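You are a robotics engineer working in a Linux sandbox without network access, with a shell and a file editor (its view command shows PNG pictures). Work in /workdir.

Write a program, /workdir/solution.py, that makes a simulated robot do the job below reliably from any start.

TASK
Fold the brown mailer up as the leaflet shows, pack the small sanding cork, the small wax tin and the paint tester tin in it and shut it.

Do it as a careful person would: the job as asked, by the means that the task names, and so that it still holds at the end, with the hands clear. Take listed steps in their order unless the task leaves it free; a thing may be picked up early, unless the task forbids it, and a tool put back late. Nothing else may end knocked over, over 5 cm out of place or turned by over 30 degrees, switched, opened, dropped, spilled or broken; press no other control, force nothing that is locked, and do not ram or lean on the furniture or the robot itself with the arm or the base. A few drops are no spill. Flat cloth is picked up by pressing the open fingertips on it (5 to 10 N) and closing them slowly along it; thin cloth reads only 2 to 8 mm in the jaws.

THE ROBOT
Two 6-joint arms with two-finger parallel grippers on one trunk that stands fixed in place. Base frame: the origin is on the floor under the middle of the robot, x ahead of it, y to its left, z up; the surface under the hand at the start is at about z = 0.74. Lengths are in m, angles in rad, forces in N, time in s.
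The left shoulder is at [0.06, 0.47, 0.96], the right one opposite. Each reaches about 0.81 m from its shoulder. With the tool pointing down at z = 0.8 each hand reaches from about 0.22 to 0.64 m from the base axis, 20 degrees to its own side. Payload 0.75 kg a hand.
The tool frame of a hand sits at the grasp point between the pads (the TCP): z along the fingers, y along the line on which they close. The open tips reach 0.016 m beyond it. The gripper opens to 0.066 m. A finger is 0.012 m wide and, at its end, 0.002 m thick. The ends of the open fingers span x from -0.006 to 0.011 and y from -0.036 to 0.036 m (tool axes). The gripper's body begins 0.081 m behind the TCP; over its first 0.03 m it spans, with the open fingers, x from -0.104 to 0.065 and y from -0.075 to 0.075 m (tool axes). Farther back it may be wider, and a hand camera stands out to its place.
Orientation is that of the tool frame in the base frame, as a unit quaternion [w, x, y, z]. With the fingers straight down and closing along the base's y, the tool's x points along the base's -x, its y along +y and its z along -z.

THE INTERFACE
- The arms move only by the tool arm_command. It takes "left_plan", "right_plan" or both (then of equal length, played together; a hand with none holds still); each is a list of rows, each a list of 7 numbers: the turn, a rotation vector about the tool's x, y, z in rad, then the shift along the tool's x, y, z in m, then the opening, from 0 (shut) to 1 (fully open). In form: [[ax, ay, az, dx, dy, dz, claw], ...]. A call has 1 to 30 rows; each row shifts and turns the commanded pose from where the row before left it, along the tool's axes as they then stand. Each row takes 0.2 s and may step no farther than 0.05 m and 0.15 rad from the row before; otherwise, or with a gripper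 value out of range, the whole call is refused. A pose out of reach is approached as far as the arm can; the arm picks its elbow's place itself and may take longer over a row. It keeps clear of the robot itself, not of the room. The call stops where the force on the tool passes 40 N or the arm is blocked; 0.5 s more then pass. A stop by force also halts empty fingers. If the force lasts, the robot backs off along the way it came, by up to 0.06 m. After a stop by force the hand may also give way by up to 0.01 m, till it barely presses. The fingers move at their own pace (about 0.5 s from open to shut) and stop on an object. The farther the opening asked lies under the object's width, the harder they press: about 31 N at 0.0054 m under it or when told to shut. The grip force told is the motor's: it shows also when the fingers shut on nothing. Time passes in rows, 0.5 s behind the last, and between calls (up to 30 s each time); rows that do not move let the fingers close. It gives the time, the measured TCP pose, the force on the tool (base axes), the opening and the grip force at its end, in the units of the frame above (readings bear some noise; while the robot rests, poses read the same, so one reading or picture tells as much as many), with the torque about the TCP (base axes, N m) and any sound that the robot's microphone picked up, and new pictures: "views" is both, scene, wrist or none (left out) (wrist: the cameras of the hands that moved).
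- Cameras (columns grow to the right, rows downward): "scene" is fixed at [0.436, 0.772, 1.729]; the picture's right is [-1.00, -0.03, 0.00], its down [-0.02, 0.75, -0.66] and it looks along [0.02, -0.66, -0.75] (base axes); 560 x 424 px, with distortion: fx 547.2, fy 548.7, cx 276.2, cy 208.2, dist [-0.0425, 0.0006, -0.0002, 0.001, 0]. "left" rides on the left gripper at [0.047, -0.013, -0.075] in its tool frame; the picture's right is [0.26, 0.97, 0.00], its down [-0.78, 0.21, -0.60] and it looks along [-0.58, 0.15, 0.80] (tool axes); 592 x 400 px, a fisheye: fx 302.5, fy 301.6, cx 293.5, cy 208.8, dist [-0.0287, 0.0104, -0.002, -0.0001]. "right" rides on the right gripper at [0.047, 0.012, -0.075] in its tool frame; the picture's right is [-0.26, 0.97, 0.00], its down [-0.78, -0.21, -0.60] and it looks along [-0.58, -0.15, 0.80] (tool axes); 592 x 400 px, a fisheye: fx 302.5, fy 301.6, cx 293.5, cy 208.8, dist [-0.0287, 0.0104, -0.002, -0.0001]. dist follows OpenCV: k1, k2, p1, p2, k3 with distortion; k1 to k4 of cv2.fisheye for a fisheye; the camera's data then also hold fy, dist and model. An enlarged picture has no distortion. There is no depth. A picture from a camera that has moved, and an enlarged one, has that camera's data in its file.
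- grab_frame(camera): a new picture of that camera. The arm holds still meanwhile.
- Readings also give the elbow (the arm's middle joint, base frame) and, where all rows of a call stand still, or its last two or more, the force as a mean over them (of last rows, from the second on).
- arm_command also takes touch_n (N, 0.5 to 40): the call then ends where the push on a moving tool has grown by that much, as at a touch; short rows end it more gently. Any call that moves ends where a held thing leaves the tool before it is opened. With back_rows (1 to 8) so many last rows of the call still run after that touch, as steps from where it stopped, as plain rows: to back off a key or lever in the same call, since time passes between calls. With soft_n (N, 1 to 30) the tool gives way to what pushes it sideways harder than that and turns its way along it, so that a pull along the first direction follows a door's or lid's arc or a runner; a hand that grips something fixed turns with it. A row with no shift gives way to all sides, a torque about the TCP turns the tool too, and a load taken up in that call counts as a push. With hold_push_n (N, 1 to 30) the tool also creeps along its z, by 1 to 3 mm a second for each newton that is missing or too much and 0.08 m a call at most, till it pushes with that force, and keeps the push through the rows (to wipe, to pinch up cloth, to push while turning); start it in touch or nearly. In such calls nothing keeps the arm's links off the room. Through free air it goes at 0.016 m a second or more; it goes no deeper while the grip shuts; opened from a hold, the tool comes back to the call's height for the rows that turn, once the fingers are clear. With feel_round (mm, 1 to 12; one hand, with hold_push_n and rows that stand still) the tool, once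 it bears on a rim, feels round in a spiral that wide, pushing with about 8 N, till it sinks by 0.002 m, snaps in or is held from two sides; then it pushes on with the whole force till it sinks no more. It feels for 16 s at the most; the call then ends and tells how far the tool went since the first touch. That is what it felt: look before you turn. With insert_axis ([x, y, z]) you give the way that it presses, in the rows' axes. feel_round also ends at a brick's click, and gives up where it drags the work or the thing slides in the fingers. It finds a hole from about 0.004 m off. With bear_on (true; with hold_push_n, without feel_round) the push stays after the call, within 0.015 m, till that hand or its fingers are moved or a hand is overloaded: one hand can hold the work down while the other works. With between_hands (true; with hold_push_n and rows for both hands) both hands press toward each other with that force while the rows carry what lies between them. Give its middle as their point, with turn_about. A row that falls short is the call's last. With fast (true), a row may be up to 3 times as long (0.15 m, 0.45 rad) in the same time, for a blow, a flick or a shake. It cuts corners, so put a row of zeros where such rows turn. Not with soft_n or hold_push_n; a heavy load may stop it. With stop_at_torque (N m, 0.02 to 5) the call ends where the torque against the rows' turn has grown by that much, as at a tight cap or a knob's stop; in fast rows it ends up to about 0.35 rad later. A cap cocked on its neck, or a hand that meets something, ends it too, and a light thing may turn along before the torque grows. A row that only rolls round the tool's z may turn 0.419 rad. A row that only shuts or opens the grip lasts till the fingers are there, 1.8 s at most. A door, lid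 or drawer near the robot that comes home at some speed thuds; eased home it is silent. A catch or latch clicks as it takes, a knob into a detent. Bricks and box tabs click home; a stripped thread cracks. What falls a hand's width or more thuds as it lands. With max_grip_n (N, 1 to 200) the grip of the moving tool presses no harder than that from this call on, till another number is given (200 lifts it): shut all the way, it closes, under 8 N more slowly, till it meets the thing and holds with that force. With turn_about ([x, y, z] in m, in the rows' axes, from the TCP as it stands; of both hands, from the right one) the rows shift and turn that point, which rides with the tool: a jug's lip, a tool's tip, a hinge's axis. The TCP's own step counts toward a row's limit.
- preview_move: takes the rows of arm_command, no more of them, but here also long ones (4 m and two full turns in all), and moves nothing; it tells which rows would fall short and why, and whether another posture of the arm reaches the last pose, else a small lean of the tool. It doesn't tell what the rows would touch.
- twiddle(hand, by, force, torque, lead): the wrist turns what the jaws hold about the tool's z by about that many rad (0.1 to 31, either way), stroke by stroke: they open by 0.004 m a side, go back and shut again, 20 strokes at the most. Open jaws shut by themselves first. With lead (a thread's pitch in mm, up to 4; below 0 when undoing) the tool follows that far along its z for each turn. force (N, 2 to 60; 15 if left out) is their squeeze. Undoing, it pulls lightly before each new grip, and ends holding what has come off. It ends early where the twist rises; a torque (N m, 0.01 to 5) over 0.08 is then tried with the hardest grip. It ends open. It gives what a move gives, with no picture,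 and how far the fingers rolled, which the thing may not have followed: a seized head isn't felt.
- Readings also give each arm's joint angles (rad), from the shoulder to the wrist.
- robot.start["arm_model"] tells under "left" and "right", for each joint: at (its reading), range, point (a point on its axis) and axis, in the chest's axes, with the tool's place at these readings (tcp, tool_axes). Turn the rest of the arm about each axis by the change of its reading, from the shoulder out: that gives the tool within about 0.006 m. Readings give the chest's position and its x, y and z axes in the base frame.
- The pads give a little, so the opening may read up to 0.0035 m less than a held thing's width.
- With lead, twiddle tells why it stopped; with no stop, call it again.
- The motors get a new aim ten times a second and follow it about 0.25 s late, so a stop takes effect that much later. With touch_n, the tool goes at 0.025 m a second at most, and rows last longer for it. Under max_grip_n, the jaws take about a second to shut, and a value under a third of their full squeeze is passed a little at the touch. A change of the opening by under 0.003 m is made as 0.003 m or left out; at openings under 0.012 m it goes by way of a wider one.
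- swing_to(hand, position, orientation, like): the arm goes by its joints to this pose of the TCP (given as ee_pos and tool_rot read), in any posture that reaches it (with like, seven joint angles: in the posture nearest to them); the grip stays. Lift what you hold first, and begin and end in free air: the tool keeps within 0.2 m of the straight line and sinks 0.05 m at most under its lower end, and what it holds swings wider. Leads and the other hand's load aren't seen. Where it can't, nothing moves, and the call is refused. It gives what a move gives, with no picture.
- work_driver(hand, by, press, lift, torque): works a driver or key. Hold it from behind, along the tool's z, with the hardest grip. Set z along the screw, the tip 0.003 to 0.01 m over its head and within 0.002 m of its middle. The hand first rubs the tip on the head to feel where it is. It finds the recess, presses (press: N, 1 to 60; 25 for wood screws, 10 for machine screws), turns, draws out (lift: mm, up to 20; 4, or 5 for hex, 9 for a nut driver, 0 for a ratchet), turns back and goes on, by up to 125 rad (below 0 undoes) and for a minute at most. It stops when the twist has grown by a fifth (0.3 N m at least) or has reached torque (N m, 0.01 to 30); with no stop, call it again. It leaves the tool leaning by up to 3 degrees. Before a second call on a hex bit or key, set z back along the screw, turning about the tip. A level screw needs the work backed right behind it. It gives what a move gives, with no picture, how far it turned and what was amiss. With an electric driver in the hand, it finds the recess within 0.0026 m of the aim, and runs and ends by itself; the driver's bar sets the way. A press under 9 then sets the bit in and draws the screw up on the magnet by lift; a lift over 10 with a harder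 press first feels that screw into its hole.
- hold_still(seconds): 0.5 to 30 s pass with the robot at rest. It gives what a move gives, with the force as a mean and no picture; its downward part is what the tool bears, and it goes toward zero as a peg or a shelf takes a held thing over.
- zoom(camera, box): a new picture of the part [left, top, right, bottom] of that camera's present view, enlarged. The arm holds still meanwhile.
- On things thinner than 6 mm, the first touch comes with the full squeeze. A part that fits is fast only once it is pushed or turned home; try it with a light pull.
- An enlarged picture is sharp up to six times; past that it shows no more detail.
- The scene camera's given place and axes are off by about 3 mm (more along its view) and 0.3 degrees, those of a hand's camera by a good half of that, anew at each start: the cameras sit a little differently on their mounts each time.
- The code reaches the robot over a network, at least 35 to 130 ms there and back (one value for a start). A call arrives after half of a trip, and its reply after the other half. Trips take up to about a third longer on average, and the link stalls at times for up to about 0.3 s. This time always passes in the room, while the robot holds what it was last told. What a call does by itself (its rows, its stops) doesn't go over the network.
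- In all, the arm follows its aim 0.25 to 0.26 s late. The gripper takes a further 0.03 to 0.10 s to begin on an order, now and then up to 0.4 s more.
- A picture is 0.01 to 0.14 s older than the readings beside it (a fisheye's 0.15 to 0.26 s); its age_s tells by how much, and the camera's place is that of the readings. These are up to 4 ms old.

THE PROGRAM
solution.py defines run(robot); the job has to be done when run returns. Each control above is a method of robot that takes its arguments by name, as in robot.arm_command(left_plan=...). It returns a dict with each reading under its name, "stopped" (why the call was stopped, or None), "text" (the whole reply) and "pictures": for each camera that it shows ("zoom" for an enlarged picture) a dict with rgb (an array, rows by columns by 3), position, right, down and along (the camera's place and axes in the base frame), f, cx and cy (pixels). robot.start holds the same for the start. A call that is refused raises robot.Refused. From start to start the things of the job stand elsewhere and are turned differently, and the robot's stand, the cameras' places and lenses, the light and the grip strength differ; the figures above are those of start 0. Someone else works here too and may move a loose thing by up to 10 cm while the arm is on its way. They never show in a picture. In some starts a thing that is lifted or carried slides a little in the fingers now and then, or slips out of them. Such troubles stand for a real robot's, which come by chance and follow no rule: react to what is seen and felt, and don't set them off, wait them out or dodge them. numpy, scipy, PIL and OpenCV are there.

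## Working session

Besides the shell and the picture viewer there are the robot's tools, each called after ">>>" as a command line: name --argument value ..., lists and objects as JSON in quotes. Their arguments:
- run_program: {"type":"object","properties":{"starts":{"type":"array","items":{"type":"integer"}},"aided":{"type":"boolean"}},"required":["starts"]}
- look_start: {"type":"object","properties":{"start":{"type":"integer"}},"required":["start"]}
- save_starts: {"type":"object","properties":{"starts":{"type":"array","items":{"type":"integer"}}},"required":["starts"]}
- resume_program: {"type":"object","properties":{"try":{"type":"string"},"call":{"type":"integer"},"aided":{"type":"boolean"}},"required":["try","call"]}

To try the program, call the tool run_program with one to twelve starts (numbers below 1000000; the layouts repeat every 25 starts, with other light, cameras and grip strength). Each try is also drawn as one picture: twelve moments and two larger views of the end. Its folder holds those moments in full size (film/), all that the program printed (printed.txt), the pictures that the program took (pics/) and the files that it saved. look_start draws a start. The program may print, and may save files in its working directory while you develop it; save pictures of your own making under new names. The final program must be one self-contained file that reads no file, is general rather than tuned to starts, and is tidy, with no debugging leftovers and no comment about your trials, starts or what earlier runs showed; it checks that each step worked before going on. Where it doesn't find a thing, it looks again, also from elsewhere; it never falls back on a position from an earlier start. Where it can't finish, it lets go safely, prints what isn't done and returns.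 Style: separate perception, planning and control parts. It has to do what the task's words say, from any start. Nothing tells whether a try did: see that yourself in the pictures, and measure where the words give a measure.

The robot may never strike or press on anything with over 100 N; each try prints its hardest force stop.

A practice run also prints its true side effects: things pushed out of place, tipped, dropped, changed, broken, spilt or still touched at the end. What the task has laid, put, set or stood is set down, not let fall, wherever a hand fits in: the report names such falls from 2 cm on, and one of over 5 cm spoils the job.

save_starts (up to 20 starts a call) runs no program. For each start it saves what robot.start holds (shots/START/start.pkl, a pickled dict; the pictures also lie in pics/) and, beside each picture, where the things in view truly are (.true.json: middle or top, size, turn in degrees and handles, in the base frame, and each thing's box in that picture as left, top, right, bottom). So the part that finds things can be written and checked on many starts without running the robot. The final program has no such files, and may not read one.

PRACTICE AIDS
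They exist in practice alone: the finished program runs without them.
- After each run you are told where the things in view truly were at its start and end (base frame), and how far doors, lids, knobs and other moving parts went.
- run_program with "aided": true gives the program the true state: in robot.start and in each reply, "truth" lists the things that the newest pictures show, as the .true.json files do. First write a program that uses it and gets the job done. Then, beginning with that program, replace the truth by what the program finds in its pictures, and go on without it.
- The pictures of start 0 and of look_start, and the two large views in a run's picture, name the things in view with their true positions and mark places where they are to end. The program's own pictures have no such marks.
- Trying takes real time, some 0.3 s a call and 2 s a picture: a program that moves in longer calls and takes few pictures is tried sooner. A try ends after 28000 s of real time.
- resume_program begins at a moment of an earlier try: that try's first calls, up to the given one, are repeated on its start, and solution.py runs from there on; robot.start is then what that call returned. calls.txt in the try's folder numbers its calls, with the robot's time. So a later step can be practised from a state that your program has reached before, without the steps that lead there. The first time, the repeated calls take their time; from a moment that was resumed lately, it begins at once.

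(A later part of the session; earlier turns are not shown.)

```bash
cd /workdir; cat src/b_model.py src/e_control.py
```

```text
# ======================================================================================
# The mailer. Its frame lies on the table under the middle of the floor panel:
# x (u) runs toward the lid, y (v) to the left, z up. Panels are given as they lie flat.
# ======================================================================================

CARD = 2.7
HALF_DEPTH, HALF_WIDTH, WALL = 54.0, 88.3, 58.0
EAR_V, WALL_TOP_V, INNER_V, INNER_END_V = 85.0, 146.4, 153.2, 207.7
LID_U, TUCK_U, TUCK_END_U, WING_V = 112.0, 216.0, 266.7, 77.0
EAR_END_V, WING_END_V = 133.7, 125.3


class Panel:
    """A stiff panel on a crease. `creased` lists the polygon's sides that are creases, not cuts."""

    def __init__(self, parent, hinge, outward, polygon, creased):
        self.parent = parent
        self.hinge = np.array([*hinge, CARD / 2])
        self.outward = np.array([*outward, 0.0])
        self.axis = np.cross(self.outward, EZ)
        self.polygon = np.array(polygon, float)
        self.creased = [i % len(polygon) for i in creased]

    def turned(self, angle):
        return turn_about(self.hinge, self.axis, angle)


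def _both_halves(half):
    return half + [(u, -v) for u, v in half[::-1]]


def _build_panels():
    panels = {
        "floor": Panel(None, (0, 0), (1, 0), _both_halves([(-54, 88.3), (54, 88.3)]), [0, 1, 2, 3]),
        "front": Panel("floor", (-HALF_DEPTH, 0), (-1, 0),
                       _both_halves([(-54, 85), (-112, 85), (-112, 10.5), (-104.5, 7.4), (-101.5, 0.1)]), [0, -2, -1]),
        "back": Panel("floor", (HALF_DEPTH, 0), (1, 0), _both_halves([(54, 85), (112, 85)]), [0, 1, 2, 3]),
        "lid": Panel("back", (LID_U, 0), (1, 0), _both_halves([(112, 77), (216, 77)]), [0, 1, 2, 3]),
        "tuck": Panel("lid", (TUCK_U, 0), (1, 0), _both_halves(
            [(216, 72.3), (246.7, 72.3), (254.4, 70.8), (260.8, 66.4), (265.2, 60), (266.7, 52.3)]), [-1]),
    }
    ear = [(57, 85), (57, 129.7), (61, 133.7), (93.7, 133.7), (108.2, 109.3), (109.2, 85)]
    wing = [(114, 77), (116, 87.3), (122.3, 97.3), (130.7, 107), (143, 116.7), (158, 125.3), (191.7, 125.3), (208.5, 77)]
    inner = [(50.7, 153.2), (48, 207.7), (39, 207.7), (37, 210.7), (20, 210.7), (18, 207.7)]
    for s in SIDES:
        for name, parent, polygon, creased in (
            ("front ear", "front", [(-u, v) for u, v in ear], [-1]),
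            ("back ear", "back", ear, [-1]),
            ("outer", "floor", [(-55, 88.3), (-55, 146.4), (55, 146.4), (55, 88.3)], [1, 3]),
            ("top", ("outer", s), [(-51, 146.4), (-51, 153.2), (51, 153.2), (51, 146.4)], [1, 3]),
            ("inner", ("top", s), [(-u, v) for u, v in inner] + inner[::-1], [-1]),
            ("wing", "lid", wing, [-1]),
        ):
            panels[name, s] = Panel(parent, (0, s * polygon[0][1]), (0, s), [(u, s * v) for u, v in polygon], creased)
    return panels


PANELS = _build_panels()
BACK, FRONT = 1, -1
WALL_AT = {BACK: "back", FRONT: "front"}
EAR_AT = {BACK: "back ear", FRONT: "front ear"}
ROLLED = {"outer": 89.6, "top": 82.0, "inner": 98.0, "front ear": 89.6, "back ear": 89.6}


def label(name):
    return name if isinstance(name, str) else f"{NAME[name[1]]} {name[0]}"


def hangs_on(name, other):
    return name is not None and (name == other or hangs_on(PANELS[name].parent, other))


def as_left(name, side):
    """What a panel is to the left hand, if it is `name` to the hand on `side`."""
    return name if isinstance(name, str) else (name[0], name[1] * side)


def kept(angle, seconds=1.0):
    """About where a crease comes to rest after it has been held at `angle`."""
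    return np.interp(seconds, [1, 6, 20], [0.52, 0.62, 0.655]) * (angle - 12.5)


class Mailer:
    """Where the mailer lies and how far each crease is folded."""

    def __init__(self, frame, folds=None):
        self.frame = frame
        self.folds = {name: 0.0 for name in PANELS} | (folds or {})

    def folded(self, folds):
        return Mailer(self.frame, self.folds | folds)

    def is_rolled(self, side):
        return self.folds["outer", side] > 80 and self.folds["top", side] + self.folds["inner", side] > 150

    def locked_folds(self):
        """The folds that the rolled sides hold fast."""
        sides = [side for side in SIDES if self.is_rolled(side)]
        walls = {"front": 89.6, "back": 89.6} if len(sides) == 2 else {}
        return {"floor": 0.0} | walls | {(name, side): angle for side in sides for name, angle in ROLLED.items()}

    def free_folds(self):
        return {name: angle for name, angle in self.folds.items() if name not in self.locked_folds()}

    def folds_from(self, side):
        return {as_left(name, side): angle for name, angle in self.folds.items()}

    def placement(self, name):
        """Takes a point of a panel from the flat blank to the mailer's frame."""
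        panel = PANELS[name]
        if panel.parent is None:
            return np.eye(4)
        return self.placement(panel.parent) @ panel.turned(self.folds[name])

    def placements(self):
        """For each panel, the pose that takes its points from the flat blank to the base frame."""
        placed = {None: self.frame}
        for name, panel in PANELS.items():
            placed[name] = placed[panel.parent] @ panel.turned(self.folds[name]) if self.folds[name] else placed[panel.parent]
        return np.array([placed[name] for name in PANELS])


class Thing(NamedTuple):
    """A thing to pack. Its frame lies under its middle; the jaws close along its y, across `width`.

    Its top's colour, against the table's, is given by ranges of log(red / blue) and of how much log(red / green) exceeds a third of that.
    """

    name: str
    length: float
    width: float
    height: float
    is_round: bool
    brownness: tuple
    redness: tuple

    @property
    def radius(self):
        return self.width / 2 if self.is_round else np.hypot(self.length, self.width) / 2


CORK = Thing("sanding cork", 68.0, 44.0, 19.0, False, (0.47, 1.2), (0.01, 0.2))
WAX = Thing("wax tin", 50.0, 50.0, 20.0, True, (-0.1, 0.3), (-0.12, -0.012))
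PAINT = Thing("paint tester tin", 44.0, 44.0, 26.0, True, (0.4, 1.4), (-0.2, -0.005))
THINGS = (CORK, WAX, PAINT)


# ======================================================================================
# Control
# ======================================================================================


class Servo:
    """How far a command must lead the soft, sticky joints. A Kalman filter refines it in free air.

    The state: the error of the reckoned command pose, then for each joint a factor on its friction,
    a factor on its sag, and a drifting remainder.
    """

    FRICTION = np.array([2.0, 1.3, 3.0, 2.0, 4.0, 2.0]) / 1000
    FRICTION_PER_LEVER = np.array([0.0, 2.75, 1.3, 3.0, 3.0, 0.0]) / 1e5
    SAG_PER_LEVER = np.array([0.0, 4.35, 2.4, 8.0, 8.0, 0.0]) / 1e5
    STIFFNESS = np.array([70.0, 300.0, 250.0, 20.0, 100.0, 10.0]) * 1000  # N mm per rad
    NOISE = np.repeat([0.7, 0.004], 3)
    DRIFT = np.repeat([0.0, 0.0, 0.0, 0.0004], 6)

    def __init__(self, side, q):
        self.side = side
        self.factors = np.repeat([1.0, 1.0, 0.0], 6)
        self.covariance = np.diag(np.repeat([0.0, 0.2, 0.2, 0.001], 6) ** 2)
        self.restart(q)

    def restart(self, q):
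        """Takes the pose at `q` as a rough guess of the robot's present command."""
        self.aim, self.sense, self.strain = q, np.zeros(6), np.zeros(6)
        self.command = forward(self.side, q)
        self.anchor = self.command[:3, 3]
        self.covariance[:6], self.covariance[:, :6] = 0.0, 0.0
        self.covariance[:6, :6] = np.diag(np.repeat([6.0, 0.025], 3) ** 2)

    def _lead_terms(self):
        lever = jacobian(self.side, self.aim, [0, 0, -130])[2]
        friction = self.sense * (self.FRICTION + self.FRICTION_PER_LEVER * np.abs(lever))
        return np.hstack([np.diag(friction), np.diag(self.SAG_PER_LEVER * lever), np.eye(6)])

    def command_for(self, aim, push):
        strain = jacobian(self.side, aim)[:3].T @ push / self.STIFFNESS
        self.sense = np.clip(self.sense + (aim - self.aim + 0.15 * (strain - self.strain)) / 0.0006, -1, 1)
        self.aim, self.strain = aim, strain
        return forward(self.side, aim + self._lead_terms() @ self.factors + strain)

    def learn(self, q):
        """Takes in where the joints came to rest after a move through free air."""
        J = jacobian(self.side, q)
        spread = np.eye(6)
        spread[:3, 3:] = np.cross(np.eye(3), apply(self.command, TIP) - self.anchor).T
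        H = np.hstack([spread, -J @ self._lead_terms()])
        P = self.covariance + np.diag(self.DRIFT**2)
        S = H @ P @ H.T + np.diag(self.NOISE**2)
        surprise = J @ (q - self.aim)
        if surprise @ np.linalg.solve(S, surprise) > 60:
            self.covariance = P + np.diag((3 * self.DRIFT) ** 2)
            return
        gain = np.linalg.solve(S, H @ P).T
        change = gain @ surprise
        self.covariance = P - gain @ S @ gain.T
        self.factors += change[6:]
        self.command = shifted(nudge(change) @ shifted(self.command, -self.anchor), self.anchor)


class Arm:
    """One arm: its readings, its calibration and the step that it was last sent to."""

    def __init__(self, side, reply):
        self.side = side
        self.read(reply)
        self.linkage = Linkage(side, inverse(forward(side, self.q)) @ View.reported_frame(reply["pictures"][NAME[side]]))
        self.servo = Servo(side, self.q)
        self.opening, self.push = self.width, np.zeros(3)

    def read(self, reply):
        name, s = NAME[self.side], -self.side
        q = np.array(reply[name + "_joint angles"])[[0, 1, 3, 4, 5, 6]] * [s, 1, 1, s, 1, s]
        missing = 1000 * np.array(reply[name + "_ee_pos"]) - forward(self.side, q)[:3, 3]
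        self.q = q + np.linalg.pinv(jacobian(self.side, q, np.zeros(3))[:3]) @ missing
        self.width = 1000 * reply[name + "_width"]
        self.force = np.array(reply[name + "_ft_force"])

    @property
    def pose(self):
        return self.linkage.tool(self.q)

    @property
    def goal(self):
        return Step(self.linkage.tool(self.servo.aim), self.opening, self.push)

    @property
    def spheres(self):
        return arm_spheres(self.linkage, self.q, self.width)

    @property
    def miss(self):
        """From where the fingertips were sent to where they are."""
        return apply(self.pose, TIP) - apply(self.goal.pose, TIP)

    def command_for(self, step):
        self.opening, self.push = step.opening, step.push
        return self.servo.command_for(self.linkage.joints(step.pose), step.push)

    def row_to(self, command):
        change = inverse(self.servo.command) @ command
        self.servo.command = command
        claw = np.clip(self.opening / FULL_OPENING, 0, 1)
        return [float(x) for x in (*rotvec(change[:3, :3]), *change[:3, 3] / 1000, claw)]

    def stopped(self):
        """A stop leaves the arm at rest where it is, under a command that has to be guessed anew."""
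        self.servo.restart(self.q)
        self.servo.command = self.servo.command_for(self.q, np.zeros(3))
        self.push = np.zeros(3)


def rows_between(A, B, speed, turn_speed=0.13):
    way = np.linalg.norm(apply(B, TIP) - apply(A, TIP))
    angle = np.linalg.norm(rotvec(A[:3, :3].T @ B[:3, :3]))
    return max(1, int(np.ceil(max(way / speed, angle / turn_speed))))


class Rig:
    """Moves the hands along true poses, given in the base frame."""

    def __init__(self, robot):
        self.robot = robot
        self.arms = {side: Arm(side, robot.start) for side in SIDES}
        self.clicks = 0
        self.scene = View(robot.start["pictures"]["scene"])
        self.whites = {}
        self.calibration = Calibration({side: arm.linkage for side, arm in self.arms.items()}, self.scene.frame)

    def calibrate(self, calibration):
        self.calibration, self.scene.frame = calibration, calibration.scene
        for side, arm in self.arms.items():
            arm.linkage = calibration.arms[side]

    def move(self, side, steps, speed=12.0, free=False, carrying=False):
        self.follow({side: steps}, speed, free, carrying)

    def follow(self, paths, speed=12.0, free=False, carrying=False):
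        """Takes each hand in `paths` straight from step to step, all in time; `speed` is in mm a row.

        `free` says that the hands touch nothing at the end.
        """
        dense = {side: [self.arms[side].goal] for side in paths}
        for steps in zip(*paths.values()):
            legs = [(dense[side][-1], step) for side, step in zip(paths, steps)]
            rows = max(rows_between(a.pose, b.pose, speed) for a, b in legs)
            for side, (a, b) in zip(paths, legs):
                dense[side] += [a.toward(b, (i + 1) / rows) for i in range(rows)]
        self._play({side: steps[1:] for side, steps in dense.items()}, free, carrying)

    def travel(self, side, step, blocks, carrying=False):
        """Takes a hand through free air to its step, round the `blocks` and the other arm."""
        arm, other = self.arms[side], self.arms[-side]
        if np.allclose(step.pose, arm.goal.pose, atol=1e-3) and step.opening == arm.opening:
            return
        room = Room(arm.linkage, max(step.opening, arm.width), blocks, other.spheres)
        way = room.way(arm.servo.aim, arm.linkage.joints(step.pose))
        self._play({side: [Step(arm.linkage.tool(q), step.opening) for q in way[1:]]}, True, carrying)

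    def wait(self, seconds):
        self._read(self.robot.hold_still(seconds=seconds))

    def hand_view(self, side):
        return self._view(self.robot.grab_frame(camera=NAME[side])["pictures"][NAME[side]], side, self.arms[side].q)

    def scene_view(self, point, radius):
        """The scene camera's view, enlarged to show what lies within `radius` of a point."""
        scene = self.scene
        half = radius * scene.focal / np.linalg.norm(point - scene.frame[:3, 3]) * [1, 0.75]
        corners = np.clip(scene.project(point) + [-half, half], 0, scene.rgb.shape[1::-1])
        reply = self.robot.zoom(camera="scene", box=[int(c) for c in corners.ravel()])
        return self._view(reply["pictures"]["zoom"], None, None)

    def _view(self, picture, side, q):
        spheres = {arm.side: arm.spheres for arm in self.arms.values()}
        view = View(picture, self.calibration.camera(side, q), self.whites.get(side), spheres, side, q)
        self.whites[side] = view.white
        return view

    def _play(self, paths, free, carrying):
        arms = [self.arms[side] for side in paths]
        for arm in arms:
            for step in paths[arm.side]:
                arm.linkage.joints(step.pose)
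        plans, step_of_row = {arm.side: [] for arm in arms}, []
        for number, steps in enumerate(zip(*paths.values())):
            aims = [arm.servo.aim for arm in arms]
            legs = [(arm.servo.command, arm.command_for(step)) for arm, step in zip(arms, steps)]
            swing = np.abs(np.subtract(aims, [arm.servo.aim for arm in arms])).max()
            rows = max(1 + int(swing / 0.25), *(rows_between(A, B, 45.0, 0.148) for A, B in legs))
            step_of_row += [number] * rows
            for arm, (A, B) in zip(arms, legs):
                plans[arm.side] += [arm.row_to(blend(A, B, (i + 1) / rows)) for i in range(rows)]
        for first in range(0, len(step_of_row), 30):
            reply = self.robot.arm_command(**{NAME[side] + "_plan": plan[first:first + 30] for side, plan in plans.items()})
            self._read(reply)
            why = reply["stopped"] or (re.search("from this posture|out of reach", reply["text"]) and "the arm could not follow")
            if why:
                rest = {side: [arm.goal] * (step_of_row[-1] + 1) for side, arm in self.arms.items()} | paths
                for arm in self.arms.values():
                    arm.stopped()
                # Card that slides through loose jaws is reported as a lost load, too.
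                if "left the tool" not in why or carrying:
                    raise Trouble(why)
                reached = step_of_row[first + int(re.search(r"row (\d+)", why)[1]) - 1]
                return self._play({side: steps[reached:] for side, steps in rest.items()}, False, carrying)
        if free:
            for arm in arms:
                arm.servo.learn(arm.q)

    def _read(self, reply):
        self.clicks += str(reply.get("heard")).count("click")
        for arm in self.arms.values():
            arm.read(reply)
```

```bash
cd /workdir; cat exp/full.py exp/dev.py mk.sh; cat tools/rec.py
```

```text
def run(robot):
    watch(); dev_run(robot); job=G['job']
    if job.stage=='shut' and job.mailer.folds['lid']>40:
        job.let_go()
        for h in (50,85):
            F=job.mailer.frame; V=[]
            for side in SIDES:
                job.travel(side,aimed(np.array([-25,200,h]),np.array([-25,85,55]),0)); job.rig.wait(.5); V.append(job.rig.hand_view(side))
            record('low',V)
# ---- development helpers (never in the final program)
import pickle,os,time
T0=time.time()
np.set_printoptions(precision=1,suppress=True,linewidth=200)
class Spy:
    def __init__(s,robot,n0=0): s.r=robot; s.start=robot.start; s.Refused=robot.Refused; s.n=n0; s.last=robot.start; s.th={}; s.t=0; s._t(robot.start)
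    def _t(s,r):
        s.t=int(r.get('t') or s.t)
        for t in r.get('truth',[]): s.th[t['name'].replace('brown mailer ','')]=dict(t,n=s.n)
    def __getattr__(s,k):
        def f(**kw):
            s.n+=1; r=getattr(s.r,k)(**kw); s.last=r; s._t(r)
            ex={a:b for a,b in r.items() if a not in('text','t','truth','pictures','stops so far') and not a.startswith(('stopped ','left_','right_','chest','left joints','right joints')) and b}
            if ex: LOG('  call',s.n,str(ex)[:190])
            return r
        return f
    def ang(s,*names):
        return ' '.join(f"{n}={s.th[n]['now']:.0f}{'' if s.th[n]['n']==s.n else '?'}" for n in (names or [k for k,v in s.th.items() if abs(v.get('now',0))>1]) if n in s.th)
    def box(s):
        if 'brown mailer' not in s.th: return ''
        t=s.th['brown mailer']; b=np.r_[np.array(t['centre'])*1000,t['yaw'],t['tilt']]
        if abs(b-s.__dict__.get('_b',0)).max()<1.5: return ''
        s._b=b; return 'box %d %d %d yaw %d tilt %d'%tuple(b)
def LOG(*a):
    with open('log.txt','a') as f: f.write(' '.join(map(str,a))+'\n')
TN={'front':'front wall','back':'back wall','lid':'lid','tuck':'tuck flap'}
for _s in SIDES:
    for _a,_b in (('front ear',)*2,('back ear',)*2,('outer','outer wall'),('top','wall top'),('inner','inner wall'),('wing','lid wing')): TN[_a,_s]=NAME[_s]+' '+_b
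def short(n): return n if isinstance(n,str) else ''.join(w[0] for w in n[0].split())+'LR'[n[1]<0]
def true_mailer(R):
    if 'brown mailer' not in R.th: return Mailer(BENCH)
    t=R.th['brown mailer']; return Mailer(on_table(t['centre'][0]*1000,t['centre'][1]*1000,t['yaw']+90),{k:R.th[v]['now'] for k,v in TN.items() if v in R.th})
def changes(R):
    old=R.__dict__.setdefault('_a',{}); o=[]
    for k,v in TN.items():
        if v in R.th and abs(R.th[v]['now']-old.get(k,0))>1: old[k]=R.th[v]['now']; o.append(f'{short(k)}={old[k]:.0f}')
    return ' '.join(o)+' '+R.box()
class _P(pickle.Pickler):
    def persistent_id(s,o):
        if isinstance(o,Spy): return 'robot'
        if isinstance(o,type) and globals().get(o.__name__) is o and o.__module__==Rig.__module__: return o.__name__
def save(job,name):
    R=job.rig.robot
    with open(f'ck_{name}.pkl','wb') as f: _P(f).dump((R.n,R.th,job))
    pass
def restore(robot):
    import base64,io
    R=Spy(robot)
    class U(pickle.Unpickler):
        def persistent_load(s,p): return R if p=='robot' else globals()[p]
    R.n,th,job=U(io.BytesIO(base64.b64decode(CK))).load(); R.th=th|R.th
    return job
SG=np.array([100,600,400,30,150,30.])
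THN={CORK:'small sanding cork',WAX:'small wax tin',PAINT:'paint tester tin'}
G={}
def true_place(R,th):
    t=R.th.get(THN[th])
    return t and shifted(on_table(t['centre'][0]*1000,t['centre'][1]*1000,t['yaw']-90),EZ*(t['foot_top_z'][0]*1000-740))
def record(kind,views,**k):
    R=G['R']; V=[]
    for v in views: V.append({x:(y if x!='rgb' else cv2.imencode('.png',y)[1].tobytes()) for x,y in v.__dict__.items() if x in('rgb','arms','side','q','focal','centre','model','dist','frame','white')})
    m=true_mailer(R); j=G['job']; c=j.rig.calibration
    pickle.dump(dict(k,kind=kind,views=V,frame=m.frame,folds=m.folds,th=R.th,n=R.n,prior=j.mailer and (j.mailer.frame,j.mailer.folds),holds=j.holds,places={t.name:p for t,p in j.places.items()},cal=({s:tuple(l) for s,l in c.arms.items()},c.scene)),open(f'rec_{R.n:04d}_{kind}.pkl','wb'))
def watch():
    o=dict(globals())
    def fb(views):
        r=o['find_blank'](views); record('blank',views); LOG('    blank',None if r is None else place_of(r),place_of(true_mailer(G['R']).frame)); return r
    def fm(views,m,loose):
        r=o['fit_mailer'](views,m,loose); R=G['R']; record('fit',views,loose=loose,got=r and (r.frame,r.folds)); t=true_mailer(R)
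        if r is None: LOG('    ??',R.n,'fit None',changes(R)); return r
        d=place_of(r.frame)-place_of(t.frame)-G.setdefault('gauge',0); fresh=lambda k:R.th.get(TN[k],{}).get('n',0)>=R.n-2
        bad=[f'{short(k)} {r.folds[k]:.0f}/{t.folds[k]:.0f}' for k in TN if fresh(k) and abs(r.folds[k]-t.folds[k])>4]
        if not R.th: LOG('    saw',R.n,place_of(r.frame).round(),*[f'{short(k)}={r.folds[k]:.0f}' for k in TN if abs(r.folds[k]-G.setdefault('f',{}).get(k,0))>3 or k in loose]); G['f']=r.folds
        elif bad or abs(d).max()>2.5: LOG('    ??',R.n,'fit',d,*bad); G['gauge']+=d*[1,1,0]
        return r
    def ft(th,view):
        r,sure=o['find_thing'](th,view); record('thing',[view]); t=true_place(G['R'],th)
        if not sure or t is None or abs((place_of(r)-place_of(t)-G.get('gauge',0))[:2]).max()>7: LOG('    ?',G['R'].n,th.name,sure,None if r is None else place_of(r).round(),None if t is None else place_of(t).round())
        return r,sure
    def bs(view,spots): r=o['bare_spots'](view,spots); record('bare',[view],spots=spots); return r
    ref=Calibrator.refined
    def rf(s,views,frame):
        record('cal',views); r=ref(s,views,frame); LOG('    cal',len(views),len(s.sightings),*[(a.offsets*1000).round() for a in r.arms.values()]); return r
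    Calibrator.refined=rf
    globals().update(find_blank=fb,fit_mailer=fm,find_thing=ft,bare_spots=bs)
def _hook():
    follow=Rig.follow
    def f(s,paths,*a,**k):
        try: follow(s,paths,*a,**k)
        finally:
            for side,steps in paths.items():
                R=s.robot; A=s.arms[side]; F=G['job'].mailer.frame; Q=F[:3,:3].T*np.array([[1],[side],[1]]); ch=changes(R)
                if ch.strip() or np.linalg.norm(A.miss)>4: LOG('   ',R.n,NAME[side][0],(Q@(apply(steps[-1].pose,TIP)-F[:3,3])).round().astype(int),'m',(Q@A.miss).round().astype(int),'f',(Q@(A.push+np.linalg.lstsq(jacobian(side,A.q)[:3].T/SG[:,None],A.servo.STIFFNESS*(A.servo.aim-A.q)/SG,rcond=None)[0])).round().astype(int),'w%.0f'%A.width,ch)
    Rig.follow=f
    def wrap(name,ck):
        g=getattr(Job,name)
        def h(s,*a,**k):
            R=s.rig.robot
            if ck=='stage': s.stage=name
            if ck: save(s,'%04d'%R.n)
            LOG('#',R.n,name,*[getattr(x,'__name__',getattr(x,'name',x)) for x in a if not isinstance(x,np.ndarray)],'| t',R.t,'real',int(time.time()-T0),changes(R))
            return g(s,*a,**k)
        setattr(Job,name,h)
    for n in STAGES: wrap(n,'stage')
    for n in 'set_aside drag shift nip_ear raise_wall stand_wall_up turn_flap crimp_flap nip_side raise_side lock_side pack shut_lid'.split(): wrap(n,True)
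    for n in ('let_go',): wrap(n,False)
    seek=Job.seek
    def sk(s,things,side):
        seek(s,things,side); R=s.rig.robot
        for th in things:
            t=R.th.get(THN[th])
            if t: LOG('    seen',th.name,np.array(t['centre'])*1000,t['yaw'],t['tilt'],'in box',apply(inverse(true_mailer(R).frame),np.array(t['centre'])*1000).round() if s.stage=='pack_things' else '')
    Job.seek=sk
STAGES='survey make_room fold_walls fold_ears fold_sides pack_things shut'.split()
_hook()
def print(*a): LOG('!!',*a)
def dev_run(robot,until=None,before=None):
    import traceback
    if 'CK' in globals(): job=restore(robot)
    else: job=Job(Spy(robot)); job.stage='survey'; job.rig.scene.rgb=np.broadcast_to(np.zeros((),bool),job.rig.scene.rgb.shape[:2]+(0,))
    G.update(job=job,R=job.rig.robot)
    try:
        if before: before(job)
        for st in STAGES[STAGES.index(job.stage):]:
            getattr(job,st)()
            if st==until: break
        LOG('DONE',G['R'].n,G['R'].t,'real',int(time.time()-T0),changes(G['R'])); save(job,'%04d'%G['R'].n)
    except Exception: LOG('FAILED',G['R'].n,traceback.format_exc()[-700:])
#!/bin/bash
# mk.sh exp/x.py [checkpoint.pkl]
cd /workdir; cat src/*.py exp/dev.py > solution.py
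[ -n "$2" ] && echo "CK='$(base64 -w0 $2)'" >> solution.py
cat $1 >> solution.py; python3 -c "import ast;ast.parse(open('solution.py').read())"; date
import pickle,glob,sys,numpy as np,cv2
def load_src(upto='f'):
    g={}
    for f in sorted(glob.glob('/workdir/src/*.py')):
        if f.split('/')[-1][0]<=upto: exec(compile(open(f).read(),f,'exec'),g)
    return g
WH={}
def load(g,path):
    r=pickle.load(open(path,'rb')); V=[]
    for d in r['views']:
        v=g['View'].__new__(g['View']); v.__dict__.update(d); v.rgb=cv2.imdecode(np.frombuffer(d['rgb'],np.uint8),1); V.append(v)
    import os
    d=os.path.dirname(path)
    if not hasattr(V[0],'white'):
        if r['kind']=='blank': WH[d]={v.side:g['table_colour'](v.rgb) for v in V}
        if d not in WH: load(g,glob.glob(d+'/rec_*blank.pkl')[0])
        for v in V: v.white=WH[d][v.side]
    r['views']=V; r['path']=path; return r
def montage(ims,cols,w=592,h=400,out='/workdir/view/a.png'):
    ims=[cv2.resize(np.ascontiguousarray(i if i.ndim==3 else np.dstack([i]*3)),(w,h),interpolation=cv2.INTER_AREA) for i in ims]
    while len(ims)%cols: ims.append(np.zeros_like(ims[0]))
    cv2.imwrite(out,np.vstack([np.hstack(ims[i:i+cols]) for i in range(0,len(ims),cols)])[...,::-1])
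def overlay(g,v,mailer,camera=None,base=None):
    im=(v.rgb if base is None else base).copy(); e=g['Edges'](v,v.frame if camera is None else camera,mailer.placements()[None]); f=e.find(2.5)[1]
    for p,ok in zip(e.pixels,f): cv2.circle(im,(int(p[0]*4+.5),int(p[1]*4+.5)),4,(0,160,255) if ok else (255,0,0),-1,cv2.LINE_AA,2)
    return im
```

```bash
cd /workdir; for s in 100; do awk '/fold_sides/{p=1} p' runs/059_start$s/log.txt | cut -c1-200 | head -150; done
```

```text
# 423 fold_sides | t 772 real 1383  
# 423 lock_side 1 | t 772 real 1383  
# 423 raise_side 1 | t 772 real 1383  
# 423 nip_side 1 | t 772 real 1383  
    434 r [-62  35  34] m [ 2 -2  0] f [-1  2  3] w2 front=90 back=75 box 417 6 742 yaw -89 tilt 0
    435 r [-54  35  35] m [-2 -2 -1] f [ 1  0 -8] w2 front=88 back=73 box 424 -32 742 yaw -89 tilt 0
    ?? 438 fit [-0.5  1.6 -0.2] beR 99/94
    444 l [-10 158  38] m [ 1  2 -3] f [ 2 -6  0] w63 tL=17 iL=26 box 423 -34 741 yaw -89 tilt 0
    445 l [ -9 175  45] m [ 2 -1  0] f [ 1 -1 -2] w62 tL=2 iL=8 
    ?? 450 fit [ 0.5  0.9 -0. ] feR 97/93
    453 l [-15 155  31] m [1 2 0] f [ 1 -1  0] w62 oL=3 tL=4 iL=10 
    454 l [-20  43  91] m [5 2 4] f [ 2 -5 -3] w62 feL=96 beL=97 oL=91 tL=56 iL=23 
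    456 l [-18 120  96] m [ 0 -1  2] f [0 0 0] w62 feL=94 beL=92 oL=50 tL=31 iL=10 
    ?? 461 fit [-0.6  0.   0.1] feR 97/93
    463 r [-53  34  41] m [ 1  1 -1] f [-1  0  3] w26 front=83 
    ?? 469 fit [ 0.6 -0.4  0.2] tL 25/31 iL 14/10
    472 r [38 82 38] m [2 0 0] f [ 1 -1 -2] w2 beR=96 
    473 r [30 82 34] m [-1  1 -2] f [ 1 -1 -4] w2 back=91 beR=94 box 427 -33 742 yaw -91 tilt 0
    ?? 476 fit [-0.3 -1.3 -0. ] iL 14/10
    478 l [-18  78  43] m [10  1 13] f [  4  -6 -11] w27 back=93 feL=101 oL=85 tL=80 iL=27 wL=-1 box 428 -35 741 yaw -91 tilt 0
    479 l [-18  73  10] m [4 0 3] f [ 0 -1 -3] w27 feL=89 beL=89 oL=88 tL=77 iL=84 
  call 480 {'stopped': 'stopped in row 4 (left hand): the held thing left the tool; the commanded pose is now the measured one'}
    481 l [-18  85  10] m [ 0 -3  1] f [-1  2  1] w9 back=92 oL=90 tL=69 iL=111 
    483 l [-18  85   2] m [-3 -1  1] f [ 1 -1 -3] w9 tL=68 iL=112 
    484 l [-18  85  15] m [-4  0 -5] f [0 0 2] w14  
    485 l [-18  85   2] m [-2  0  1] f [ 2 -2 -3] w9  box 427 -33 741 yaw -91 tilt 0
    486 l [-18  85  15] m [-2  0 -3] f [0 0 1] w14 tL=67 iL=110 
    487 l [-18  85   2] m [1 0 1] f [0 0 0] w9 iL=112 
    488 l [-18  85  15] m [-1  1 -3] f [-1  1  3] w15 iL=111 
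    489 l [-18  85   2] m [0 0 1] f [0 0 0] w10 iL=112 
    490 l [-18  85  15] m [-1  0 -2] f [-1  2  3] w14 iL=110 
    491 l [-18  85   2] m [-2  0  1] f [ 2 -2 -1] w10 iL=112 
    492 l [-18  85  15] m [-2  0 -3] f [-2  2  4] w15 iL=109 
    493 l [-18  85   2] m [-1  1  1] f [-1  1  1] w10 iL=112 
    494 l [-18  85  15] m [-2  1 -4] f [ 1 -1  0] w15 iL=111 
    495 l [-18  85   2] m [1 1 1] f [-2  1  3] w10 iL=112 
    496 l [-18  86  76] m [ 1  2 -3] f [-2  1  3] w22 oL=52 tL=42 iL=67 beR=93 box 429 -32 742 yaw -92 tilt 0
    497 l [-25 104 164] m [-1 -2  1] f [ 0  0 -1] w22 lid=-1 
# 501 lock_side 1 | t 902 real 1724  
    506 l [-18  78  43] m [10  4 16] f [  7  -9 -14] w27 feL=94 oL=80 tL=37 iL=76 box 433 -35 741 yaw -93 tilt 0
    507 l [-18  73  10] m [ 6 -7 17] f [  3  -2 -11] w37 front=85 feL=89 oL=86 tL=34 iL=109 box 435 -38 741 yaw -93 tilt 0
    508 l [-18  85  10] m [  4 -11  17] f [ 0  2 -9] w19 oL=90 tL=24 iL=135 box 434 -36 741 yaw -93 tilt 0
  call 509 {'stopped': 'stopped in row 1 (left hand): the held thing left the tool; the commanded pose is now the measured one'}
    510 l [-18  85  15] m [-1 -2  1] f [ 1 -1 -2] w13 front=83 tL=63 iL=116 beR=92 box 432 -35 742 yaw -93 tilt 0
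    511 l [-18  85   2] m [0 0 1] f [ 2 -2 -2] w10 tL=64 beR=90 box 432 -32 741 yaw -95 tilt 0
    512 l [-18  85  15] m [-1  1 -4] f [ 2 -2  0] w14 tL=62 iL=115 box 434 -32 742 yaw -96 tilt 0
    513 l [-18  85   2] m [3 2 4] f [ 2 -2 -3] w10 front=81 iL=117 beR=89 
    514 l [-18  85  15] m [-1  1 -5] f [-1  1  4] w14 tL=60 
    515 l [-18  85   2] m [-1  1  9] f [  8  -8 -11] w9 iL=119 
    516 l [-18  85  15] m [-1  1 -2] f [ 1 -1  1] w14 tL=58 iL=117 
    517 l [-18  85   2] m [-1  0 10] f [  8  -7 -11] w9 feL=90 tL=60 iL=120 
    518 l [-18  85  15] m [-1  2 -2] f [0 0 3] w14 tL=58 iL=118 box 434 -30 742 yaw -97 tilt 0
    519 l [-18  85   2] m [3 2 5] f [ 0 -1 -1] w10 tL=61 iL=119 box 435 -32 741 yaw -97 tilt 0
    520 l [-18  85  15] m [-1  2 -2] f [ 1 -1  1] w11 tL=59 
    521 l [-18  85   2] m [3 1 5] f [0 0 0] w10 tL=61 
    522 l [-18  85  15] m [-1  1 -1] f [-1  1  3] w14 tL=59 iL=116 
    523 l [-18  85   2] m [2 1 4] f [ 1 -2 -2] w10 tL=61 iL=118 
    524 l [-18  86  76] m [ 0  0 -2] f [-2  2  4] w23 feL=88 oL=52 tL=41 iL=72 beR=90 box 430 -32 741 yaw -95 tilt 0
    525 l [-27 103 164] m [-1  0 -1] f [0 0 1] w23 lid=-8 wL=5 
    ?? 529 fit None  
    ?? 533 fit [ 0.6  0.9 -0.3] beR 96/90
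# 533 lock_side 1 | t 965 real 1890  
    ?? 537 fit [-0.4 -0.4 -0.3] beR 96/90
    539 l [-18  78  43] m [ 6 -5 17] f [  2  -2 -12] w26 feL=94 oL=90 tL=37 wL=3 box 432 -34 741 yaw -95 tilt 0
    540 l [-18  73  10] m [ 4 -2  8] f [ 3 -3 -8] w34 feL=89 oL=88 tL=43 iL=109 
    541 l [-18  85  10] m [-1 -2  1] f [-1  2  1] w10 oL=90 tL=61 iL=118 
    542 l [-18  85  15] m [-3  1 -3] f [ 1 -1 -1] w14  
    543 l [-18  85   2] m [-1  2  1] f [ 2 -2 -2] w10 tL=63 iL=116 beR=88 box 433 -31 741 yaw -97 tilt 0
    544 l [-18  85  15] m [-1  2 -2] f [ 1 -1  1] w14 tL=61 iL=114 beR=87 box 435 -30 742 yaw -99 tilt 0
    545 l [-18  85   2] m [2 1 2] f [ 1 -1 -2] w9 tL=62 iL=118 box 437 -32 742 yaw -99 tilt 0
    546 l [-18  85  15] m [-1  2 -3] f [ 1 -1  2] w14 tL=59 iL=116 box 438 -30 742 yaw -100 tilt 0
    547 l [-18  85   2] m [1 1 9] f [  7  -6 -11] w8 tL=61 iL=119 box 439 -33 742 yaw -99 tilt 0
    548 l [-18  85  15] m [-1  2 -4] f [ 2 -2  1] w14 tL=59 iL=116 box 436 -30 743 yaw -99 tilt 1
    549 l [-18  85   2] m [5 2 6] f [ 1 -2 -3] w10 tL=61 iL=119 box 440 -33 741 yaw -100 tilt 0
    550 l [-18  85  15] m [-1  3 -4] f [ 2 -2  0] w14 tL=60 iL=116 box 437 -29 743 yaw -100 tilt 1
    551 l [-18  85   2] m [0 0 8] f [ 6 -5 -8] w8 tL=61 iL=118 box 438 -34 742 yaw -98 tilt 0
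    552 l [-18  85  15] m [-2  3 -4] f [ 1 -1  2] w12 tL=60 box 436 -30 743 yaw -99 tilt 1
    553 l [-18  85   2] m [2 1 6] f [ 2 -2 -4] w10 tL=61 box 439 -33 741 yaw -99 tilt 0
    554 l [-18  85  15] m [-3  1 -3] f [ 3 -3 -1] w14 tL=59 iL=116 box 436 -30 742 yaw -99 tilt 1
    555 l [-18  85   2] m [3 0 5] f [ 0 -1 -2] w10 tL=61 iL=119 box 439 -34 741 yaw -99 tilt 0
    556 l [-18  86  76] m [ 0 -1  0] f [-1  0  1] w22 oL=52 tL=41 iL=72 wL=5 beR=88 box 433 -32 741 yaw -97 tilt 0
    557 l [-27 102 167] m [1 0 1] f [ 2 -2 -3] w22 lid=-10 
    ?? 561 fit [ 0.2  1.  -0.1] beR 96/88
# 561 lock_side -1 | t 1020 real 2014  
# 561 raise_side -1 | t 1020 real 2014  
# 561 nip_side -1 | t 1020 real 2014  
    563 r [27 86 36] m [-1  2 -3] f [-1  1  2] w26 back=80 
    564 r [-15  89 112] m [ 2  2 -3] f [-3  2  4] w26  
    ?? 569 fit [-0.   0.7 -0.2] tL 82/41 iL 98/72
    571 l [-60  35  35] m [ 1 -7 11] f [ 3 -3 -5] w26 front=86 back=86 feL=129 beL=131 oL=71 iL=76 
    572 l [-60  35  35] m [ 2 -6  8] f [ 1 -1 -3] w2 back=80 feL=94 beL=92 oL=52 iL=72 box 431 -31 741 yaw -97 tilt 0
    573 l [-54  35  35] m [-1 -8  7] f [  2   0 -13] w2  box 425 28 742 yaw -91 tilt 0
    ?? 576 fit [ 0.1 -1.9  0.2] feL 90/94 oL 90/52 tL 82/40 iL 98/72
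    582 r [-10 158  39] m [ 0  2 -3] f [ 1 -5 -1] w63 tR=17 iR=27 
    583 r [-10 175  46] m [-1 -2  0] f [ 1  0 -2] w62 tR=2 iR=9 
    584 r [-10 165 138] m [0 1 0] f [ 1 -1  0] w62 back=79 
    ?? 588 fit [ 0.3 -0.5  0.1] feL 90/94 oL 90/52 tL 82/40 iL 98/72
    590 r [-15 205  39] m [-1  1 -1] f [0 0 0] w62  box 425 30 742 yaw -91 tilt 0
    591 r [-15 155  31] m [1 1 0] f [0 0 0] w62 oR=3 tR=4 iR=11 
    592 r [-20  43  91] m [4 1 4] f [-1  0 -2] w62 feR=97 beR=94 oR=91 tR=56 iR=24 
    594 r [-18 120  96] m [0 1 0] f [-1  1  0] w62 tL=40 feR=93 oR=50 tR=31 iR=10 
    ?? 599 fit [0.2 1.1 0.1] feL 90/94 oL 90/52 tL 82/40 iL 98/72
    601 r [-18  78  43] m [ 4 -3 11] f [ 1 -1 -8] w27 front=85 feR=110 beR=104 oR=92 tR=70 iR=40 
    602 r [-18  73  10] m [ 3 -1  4] f [ 0  0 -3] w35 feR=93 beR=93 oR=90 iR=82 
    603 r [-18  85  10] m [ 3 -2  2] f [-2  2  1] w10 front=88 feR=90 beR=90 tR=69 iR=110 box 425 33 742 yaw -91 tilt 1
    604 r [-18  85  15] m [ 0 -3  1] f [-2  3  3] w14 tR=66 iR=109 
    605 r [-18  85   2] m [-1 -2  1] f [-1  2  1] w10 iR=114 
    606 r [-18  85  15] m [-2 -1 -2] f [0 0 2] w14 tR=63 iR=115 
    607 r [-18  85   2] m [-1 -2  2] f [0 1 0] w9 tR=65 
    608 r [-18  85  15] m [-2  1 -3] f [ 0 -1  1] w15 tR=63 iR=117 
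    609 r [-18  85   2] m [-2 -1  2] f [ 1 -1 -2] w10 tR=65 iR=114 
    610 r [-18  85  15] m [-3  1 -2] f [ 1 -1  0] w14 tR=63 iR=117 
    611 r [-18  85   2] m [-3 -1  1] f [ 2 -2 -4] w10 tR=65 iR=114 
    612 r [-18  85  15] m [-3  0 -3] f [1 0 1] w15 tR=62 
    613 r [-18  85   2] m [-3 -1  1] f [ 2 -1 -2] w9 tR=64 
    614 r [-18  85  15] m [-3  0 -3] f [ 1 -1  0] w15 tR=62 iR=116 
    615 r [-18  85   2] m [ 0 -1  2] f [-1  1 -1] w10 tR=64 
    616 r [-18  85  15] m [-2  0 -1] f [ 1 -1  0] w14 tR=61 iR=117 
    617 r [-18  85   2] m [-3 -1  1] f [ 2 -1 -2] w10 tR=64 iR=116 
    618 r [-18  86  76] m [0 0 1] f [ 0 -1  0] w22 beR=88 oR=52 tR=38 iR=70 
    619 r [-27 103 168] m [-1 -1 -1] f [-1  2  2] w22 back=81 
    ?? 623 fit [-0.3  0.5 -0.3] feL 90/94 oL 90/52 tL 82/40 iL 98/72 iR 97/70
# 623 lock_side -1 | t 1134 real 2291  
    625 r [-18  78  43] m [ 8  1 17] f [  5  -8 -16] w27 feR=130 beR=130 oR=53 tR=58 iR=63 
  call 626 {'stopped': 'stopped in row 4 (right hand): the force on the tool passed its limit at 40 N (the readings are from after the stop); the commanded pose is now the measured one'}
    626 r [-18  73  10] m [0 0 0] f [0 0 0] w33 feR=136 beR=133 oR=54 tR=54 iR=67 box 427 36 741 yaw -90 tilt 0
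!! While trying to lock the right side: stopped in row 4 (right hand): the force on the tool passed its limit at 40 N (the readings are from after the stop); the commanded pose is now the measured one
# 626 let_go | t 1145 real 2315  
    627 l [-54  32  40] m [0 0 0] f [0 0 0] w18 feR=119 beR=122 oR=52 
    628 l [-55  63 111] m [-2  0 -2] f [-2  3  4] w18 back=82 feR=117 tR=52 iR=69 
    629 r [-6 73 60] m [-1  1 -1] f [0 1 3] w52 front=83 back=81 feR=93 beR=96 oR=44 tR=47 iR=74 
    630 r [-16  76 139] m [-1  0 -4] f [0 0 3] w52 beR=95 tR=38 iR=70 
    ?? 636 fit [-0.  -0.5  0. ] feL 90/94 oL 90/52 tL 82/40 iL 98/72 oR 56/43 iR 83/70
# 636 lock_side -1 | t 1157 real 2339  
    638 l [-58  35  35] m [ 0 -3  3] f [ 2 -2  0] w26 tL=42 iL=76 
    639 l [-58  35  35] m [ 1 -4  3] f [-1  2  2] w2 front=89 back=79 oL=50 iL=74 box 424 36 742 yaw -90 tilt 0
    640 l [-54  35  35] m [-1  1  2] f [  3  -4 -16] w2 iL=72 
    ?? 643 fit [ 1.1  0.2 -0.1] feL 90/94 oL 90/50 tL 82/42 iL 98/72 iR 81/70
    645 r [-18  78  43] m [ 3 -3 11] f [ 2 -2 -9] w28 front=88 feR=112 beR=130 oR=91 tR=36 iR=76 
  call 646 {'stopped': 'stopped in row 4 (right hand): the force on the tool passed its limit at 40 N (the readings are from after the stop); the commanded pose is now the measured one'}
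    646 r [-18  73  10] m [0 0 0] f [0 0 0] w33 feR=124 iR=78 box 429 40 741 yaw -88 tilt 0
!! While trying to lock the right side: stopped in row 4 (right hand): the force on the tool passed its limit at 40 N (the readings are from after the stop); the commanded pose is now the measured one
# 646 let_go | t 1176 real 2381  
    647 l [-54  33  37] m [1 0 0] f [-1  1  2] w18 feR=113 beR=127 tR=33 iR=81 
    648 l [-54  64 108] m [-3 -1 -2] f [0 1 0] w18 back=87 feR=109 beR=126 iR=82 
    649 r [-7 69 53] m [-1  0  0] f [-1  1  2] w49 front=83 back=85 feR=93 beR=115 oR=82 tR=35 iR=79 box 429 42 741 yaw -88 tilt 0
    650 r [-16  71 133] m [-1  0 -4] f [0 0 2] w49 oL=48 beR=95 oR=52 tR=37 iR=70 box 427 52 741 yaw -90 tilt 0
    ?? 656 fit [-0.7 -0.3  0. ] oL 90/48 tL 82/42 iL 98/72
# 656 lock_side -1 | t 1189 real 2408  
    658 l [-59  35  35] m [ 1 -1  1] f [-1  1  1] w26 back=80 beL=91 iL=76 
```

```bash
cd /workdir; for s in 104 111 109; do echo == $s; awk '/fold_sides/{p=1} /pack_things/{p=0} p' runs/059_start$s/log.txt | grep -v '??' | awk '/lock_side/{print} /\[-18  ?(78|73|85|86) /{print} /click/{print} /\[30 8/{print}' | cut -c1-150; done
```

```text
== 104
# 424 lock_side 1 | t 752 real 1335  
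    474 r [30 83 34] m [ 1  2 -2] f [-1  0 -3] w2 back=87 beR=90 box 433 -34 742 yaw -93 tilt 0
    479 l [-18  78  43] m [ 4 -3  5] f [-3  3 -1] w26 back=89 oL=90 tL=91 iL=30 
    480 l [-18  73  10] m [ 3 -3  3] f [ 0  0 -4] w36 front=86 feL=93 tL=96 iL=55 
    482 l [-18  85  10] m [ 1 -4  3] f [-2  3  1] w9 back=91 feL=90 beL=90 tL=76 iL=104 beR=92 box 433 -36 741 yaw -92 tilt 0
    483 l [-18  85  15] m [-2  0 -4] f [-1  1  4] w14  
    484 l [-18  85   2] m [-2 -1  1] f [ 2 -2 -3] w10 tL=78 iL=102 box 432 -34 741 yaw -93 tilt 0
    485 l [-18  85  15] m [-2  0 -3] f [-1  1  3] w14 front=84 iL=101 
    486 l [-18  85   2] m [-1  0  1] f [ 1 -1 -2] w10 tL=80 
  call 488 {'heard': 'click, click'}
    488 l [-18  85   2] m [-1  1  1] f [ 2 -2 -2] w10 front=88 box 431 -32 741 yaw -92 tilt 0
    489 l [-18  85  15] m [-2  2 -4] f [0 0 3] w14 iL=99 
    490 l [-18  86  76] m [ 0  0 -4] f [-2  2  5] w22  
# 495 lock_side -1 | t 864 real 1631  
    535 r [-18  78  43] m [ 3 -2  4] f [-1  1 -2] w26 oR=90 tR=99 iR=20 
    536 r [-18  73  10] m [ 2 -1  3] f [-1  1  0] w33 iR=53 
  call 538 {'heard': 'click, click'}
    538 r [-18  85  10] m [ 1 -1  2] f [ 1 -1 -3] w10 feR=90 beR=90 tR=80 iR=100 
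    539 r [-18  85  15] m [ 0 -1 -2] f [-1  1  2] w14 iR=98 
== 111
# 384 lock_side 1 | t 684 real 1235  
    434 r [30 83 34] m [ 0  1 -1] f [ 0  0 -5] w2 back=88 box 421 -36 742 yaw -92 tilt 0
    439 l [-18  78  43] m [ 5  1 11] f [  4  -6 -12] w26 back=91 feL=96 oL=87 tL=82 iL=29 
    440 l [-18  73  10] m [ 3 -1  6] f [ 2 -3 -7] w34 feL=94 oL=90 tL=90 iL=61 
    441 l [-18  85  10] m [ 4 -2  5] f [-1  0 -4] w9 feL=90 beL=90 tL=70 iL=110 box 422 -38 741 yaw -92 tilt 0
    442 l [-18  85  15] m [1 0 1] f [ 0  0 -1] w14 iL=109 
    443 l [-18  85   2] m [ 0 -1  1] f [0 0 0] w10 tL=73 iL=107 
    444 l [-18  85  15] m [0 0 0] f [ 1 -1 -2] w14 iL=106 
    445 l [-18  85   2] m [0 0 1] f [0 0 0] w9 tL=75 
    446 l [-18  85  15] m [-2  2 -3] f [ 1 -1  2] w15  
    447 l [-18  85   2] m [0 1 1] f [ 1 -1 -1] w10 beR=93 tR=1 box 422 -35 741 yaw -93 tilt 0
    448 l [-18  85  15] m [-1  1 -2] f [0 0 2] w14 iL=104 
    452 l [-18  85   2] m [2 0 1] f [ 1 -1 -2] w10 tL=77 box 423 -37 741 yaw -94 tilt 0
    457 l [-18  86  76] m [ 0  0 -3] f [-1  1  3] w22 iL=102 
# 462 lock_side 1 | t 809 real 1615  
    469 l [-18  85  10] m [-2 -3 -1] f [-1  2  1] w10 iL=104 box 423 -40 742 yaw -93 tilt 0
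    471 l [-18  85   2] m [-1  0  1] f [ 1 -1 -2] w9 beR=92 box 424 -37 741 yaw -94 tilt 0
    472 l [-18  85  15] m [-2  2 -3] f [ 2 -1  0] w15  
    474 l [-18  85  15] m [-1  0  0] f [0 1 1] w14 iL=102 
    477 l [-18  85   2] m [2 2 2] f [ 0 -1 -1] w10 tL=78 
    478 l [-18  85  15] m [-1  2 -4] f [0 0 2] w14  
    479 l [-18  85   2] m [1 2 1] f [ 1 -1 -1] w10  box 425 -37 741 yaw -96 tilt 0
    485 l [-18  85   2] m [1 1 1] f [ 0 -1 -1] w10 iL=103 
    486 l [-18  86  76] m [-1  2 -4] f [-1  1  3] w22  
# 491 lock_side 1 | t 864 real 1748  
    497 l [-18  73  10] m [ 0 -1  1] f [ 0  0 -1] w36  box 426 -37 741 yaw -94 tilt 0
    498 l [-18  85  10] m [ 0 -2  0] f [-1  1  0] w10 tL=77 box 427 -39 742 yaw -94 tilt 0
    502 l [-18  85   2] m [-3 -1  1] f [ 2 -1 -1] w10  box 427 -37 741 yaw -94 tilt 0
    509 l [-18  85   2] m [0 0 1] f [ 1 -1 -2] w9 beR=90 box 428 -37 741 yaw -96 tilt 0
    511 l [-18  85   2] m [3 0 3] f [-1  1 -1] w10 tL=80 iL=101 
    512 l [-18  85  15] m [-1  1 -2] f [ 1 -1  1] w14 tL=78 
    513 l [-18  85   2] m [0 1 1] f [ 2 -2 -3] w10 tL=80 
# 519 lock_side -1 | t 918 real 1888  
    559 r [-18  78  43] m [ 3 -2  5] f [ 0 -1 -5] w26 feR=92 beR=92 oR=90 tR=99 iR=22 
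    560 r [-18  73  10] m [ 3 -1  2] f [ 0 -1 -4] w33 iR=53 
    561 r [-18  85  10] m [ 4 -2  3] f [-1  1 -2] w10 feR=90 beR=90 tR=70 iR=108 box 419 29 741 yaw -91 tilt 0
  call 563 {'heard': 'click, click'}
    563 r [-18  85   2] m [ 0 -1  1] f [ 1 -1 -3] w10 tR=83 iR=97 
== 109
# 412 lock_side 1 | t 721 real 1313  
    462 r [30 84 34] m [ 2  1 -3] f [-3  2 -2] w2 back=90 beR=91 box 425 -32 742 yaw -91 tilt 0
    467 l [-18  78  43] m [ 4 -1  7] f [-1  1 -2] w26 feL=92 oL=90 tL=91 iL=26 
    468 l [-18  73  10] m [3 0 4] f [ 0 -1 -3] w34 front=85 feL=91 tL=96 iL=56 
    471 l [-18  85  10] m [ 3 -2  3] f [ 0  0 -2] w9 feL=90 beL=90 tL=76 iL=104 oR=1 box 424 -35 741 yaw -91 tilt 0
    472 l [-18  85  15] m [ 0 -2  0] f [ 1 -1 -2] w14 tL=78 iL=101 
  call 473 {'heard': 'click, click'}
    473 l [-18  85   2] m [ 0 -2  1] f [-1  1  0] w9 tL=82 iL=98 
    475 l [-18  86  76] m [ 2  2 -4] f [-3  2  5] w22  
# 480 lock_side -1 | t 825 real 1611  
    520 r [-18  78  43] m [ 3 -2  5] f [-1  1 -3] w26 oR=90 tR=99 iR=20 box 425 37 742 yaw -91 tilt 0
    521 r [-18  73  10] m [ 1 -2  4] f [ 0  0 -2] w33 iR=53 
    523 r [-18  85  10] m [-1 -1 -1] f [-2  2  3] w10 feR=90 beR=90 tR=79 iR=101 
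    524 r [-18  85  15] m [-1 -1 -1] f [-2  3  4] w14 iR=100 
  call 525 {'heard': 'click, click'}
    525 r [-18  85   2] m [ 1 -1  1] f [-3  3  3] w10 tR=83 iR=97 
    526 r [-18  85  15] m [-2  1 -3] f [-1  1  3] w14  
    527 r [-18  86  76] m [ 1  2 -4] f [-3  3  5] w22  
```

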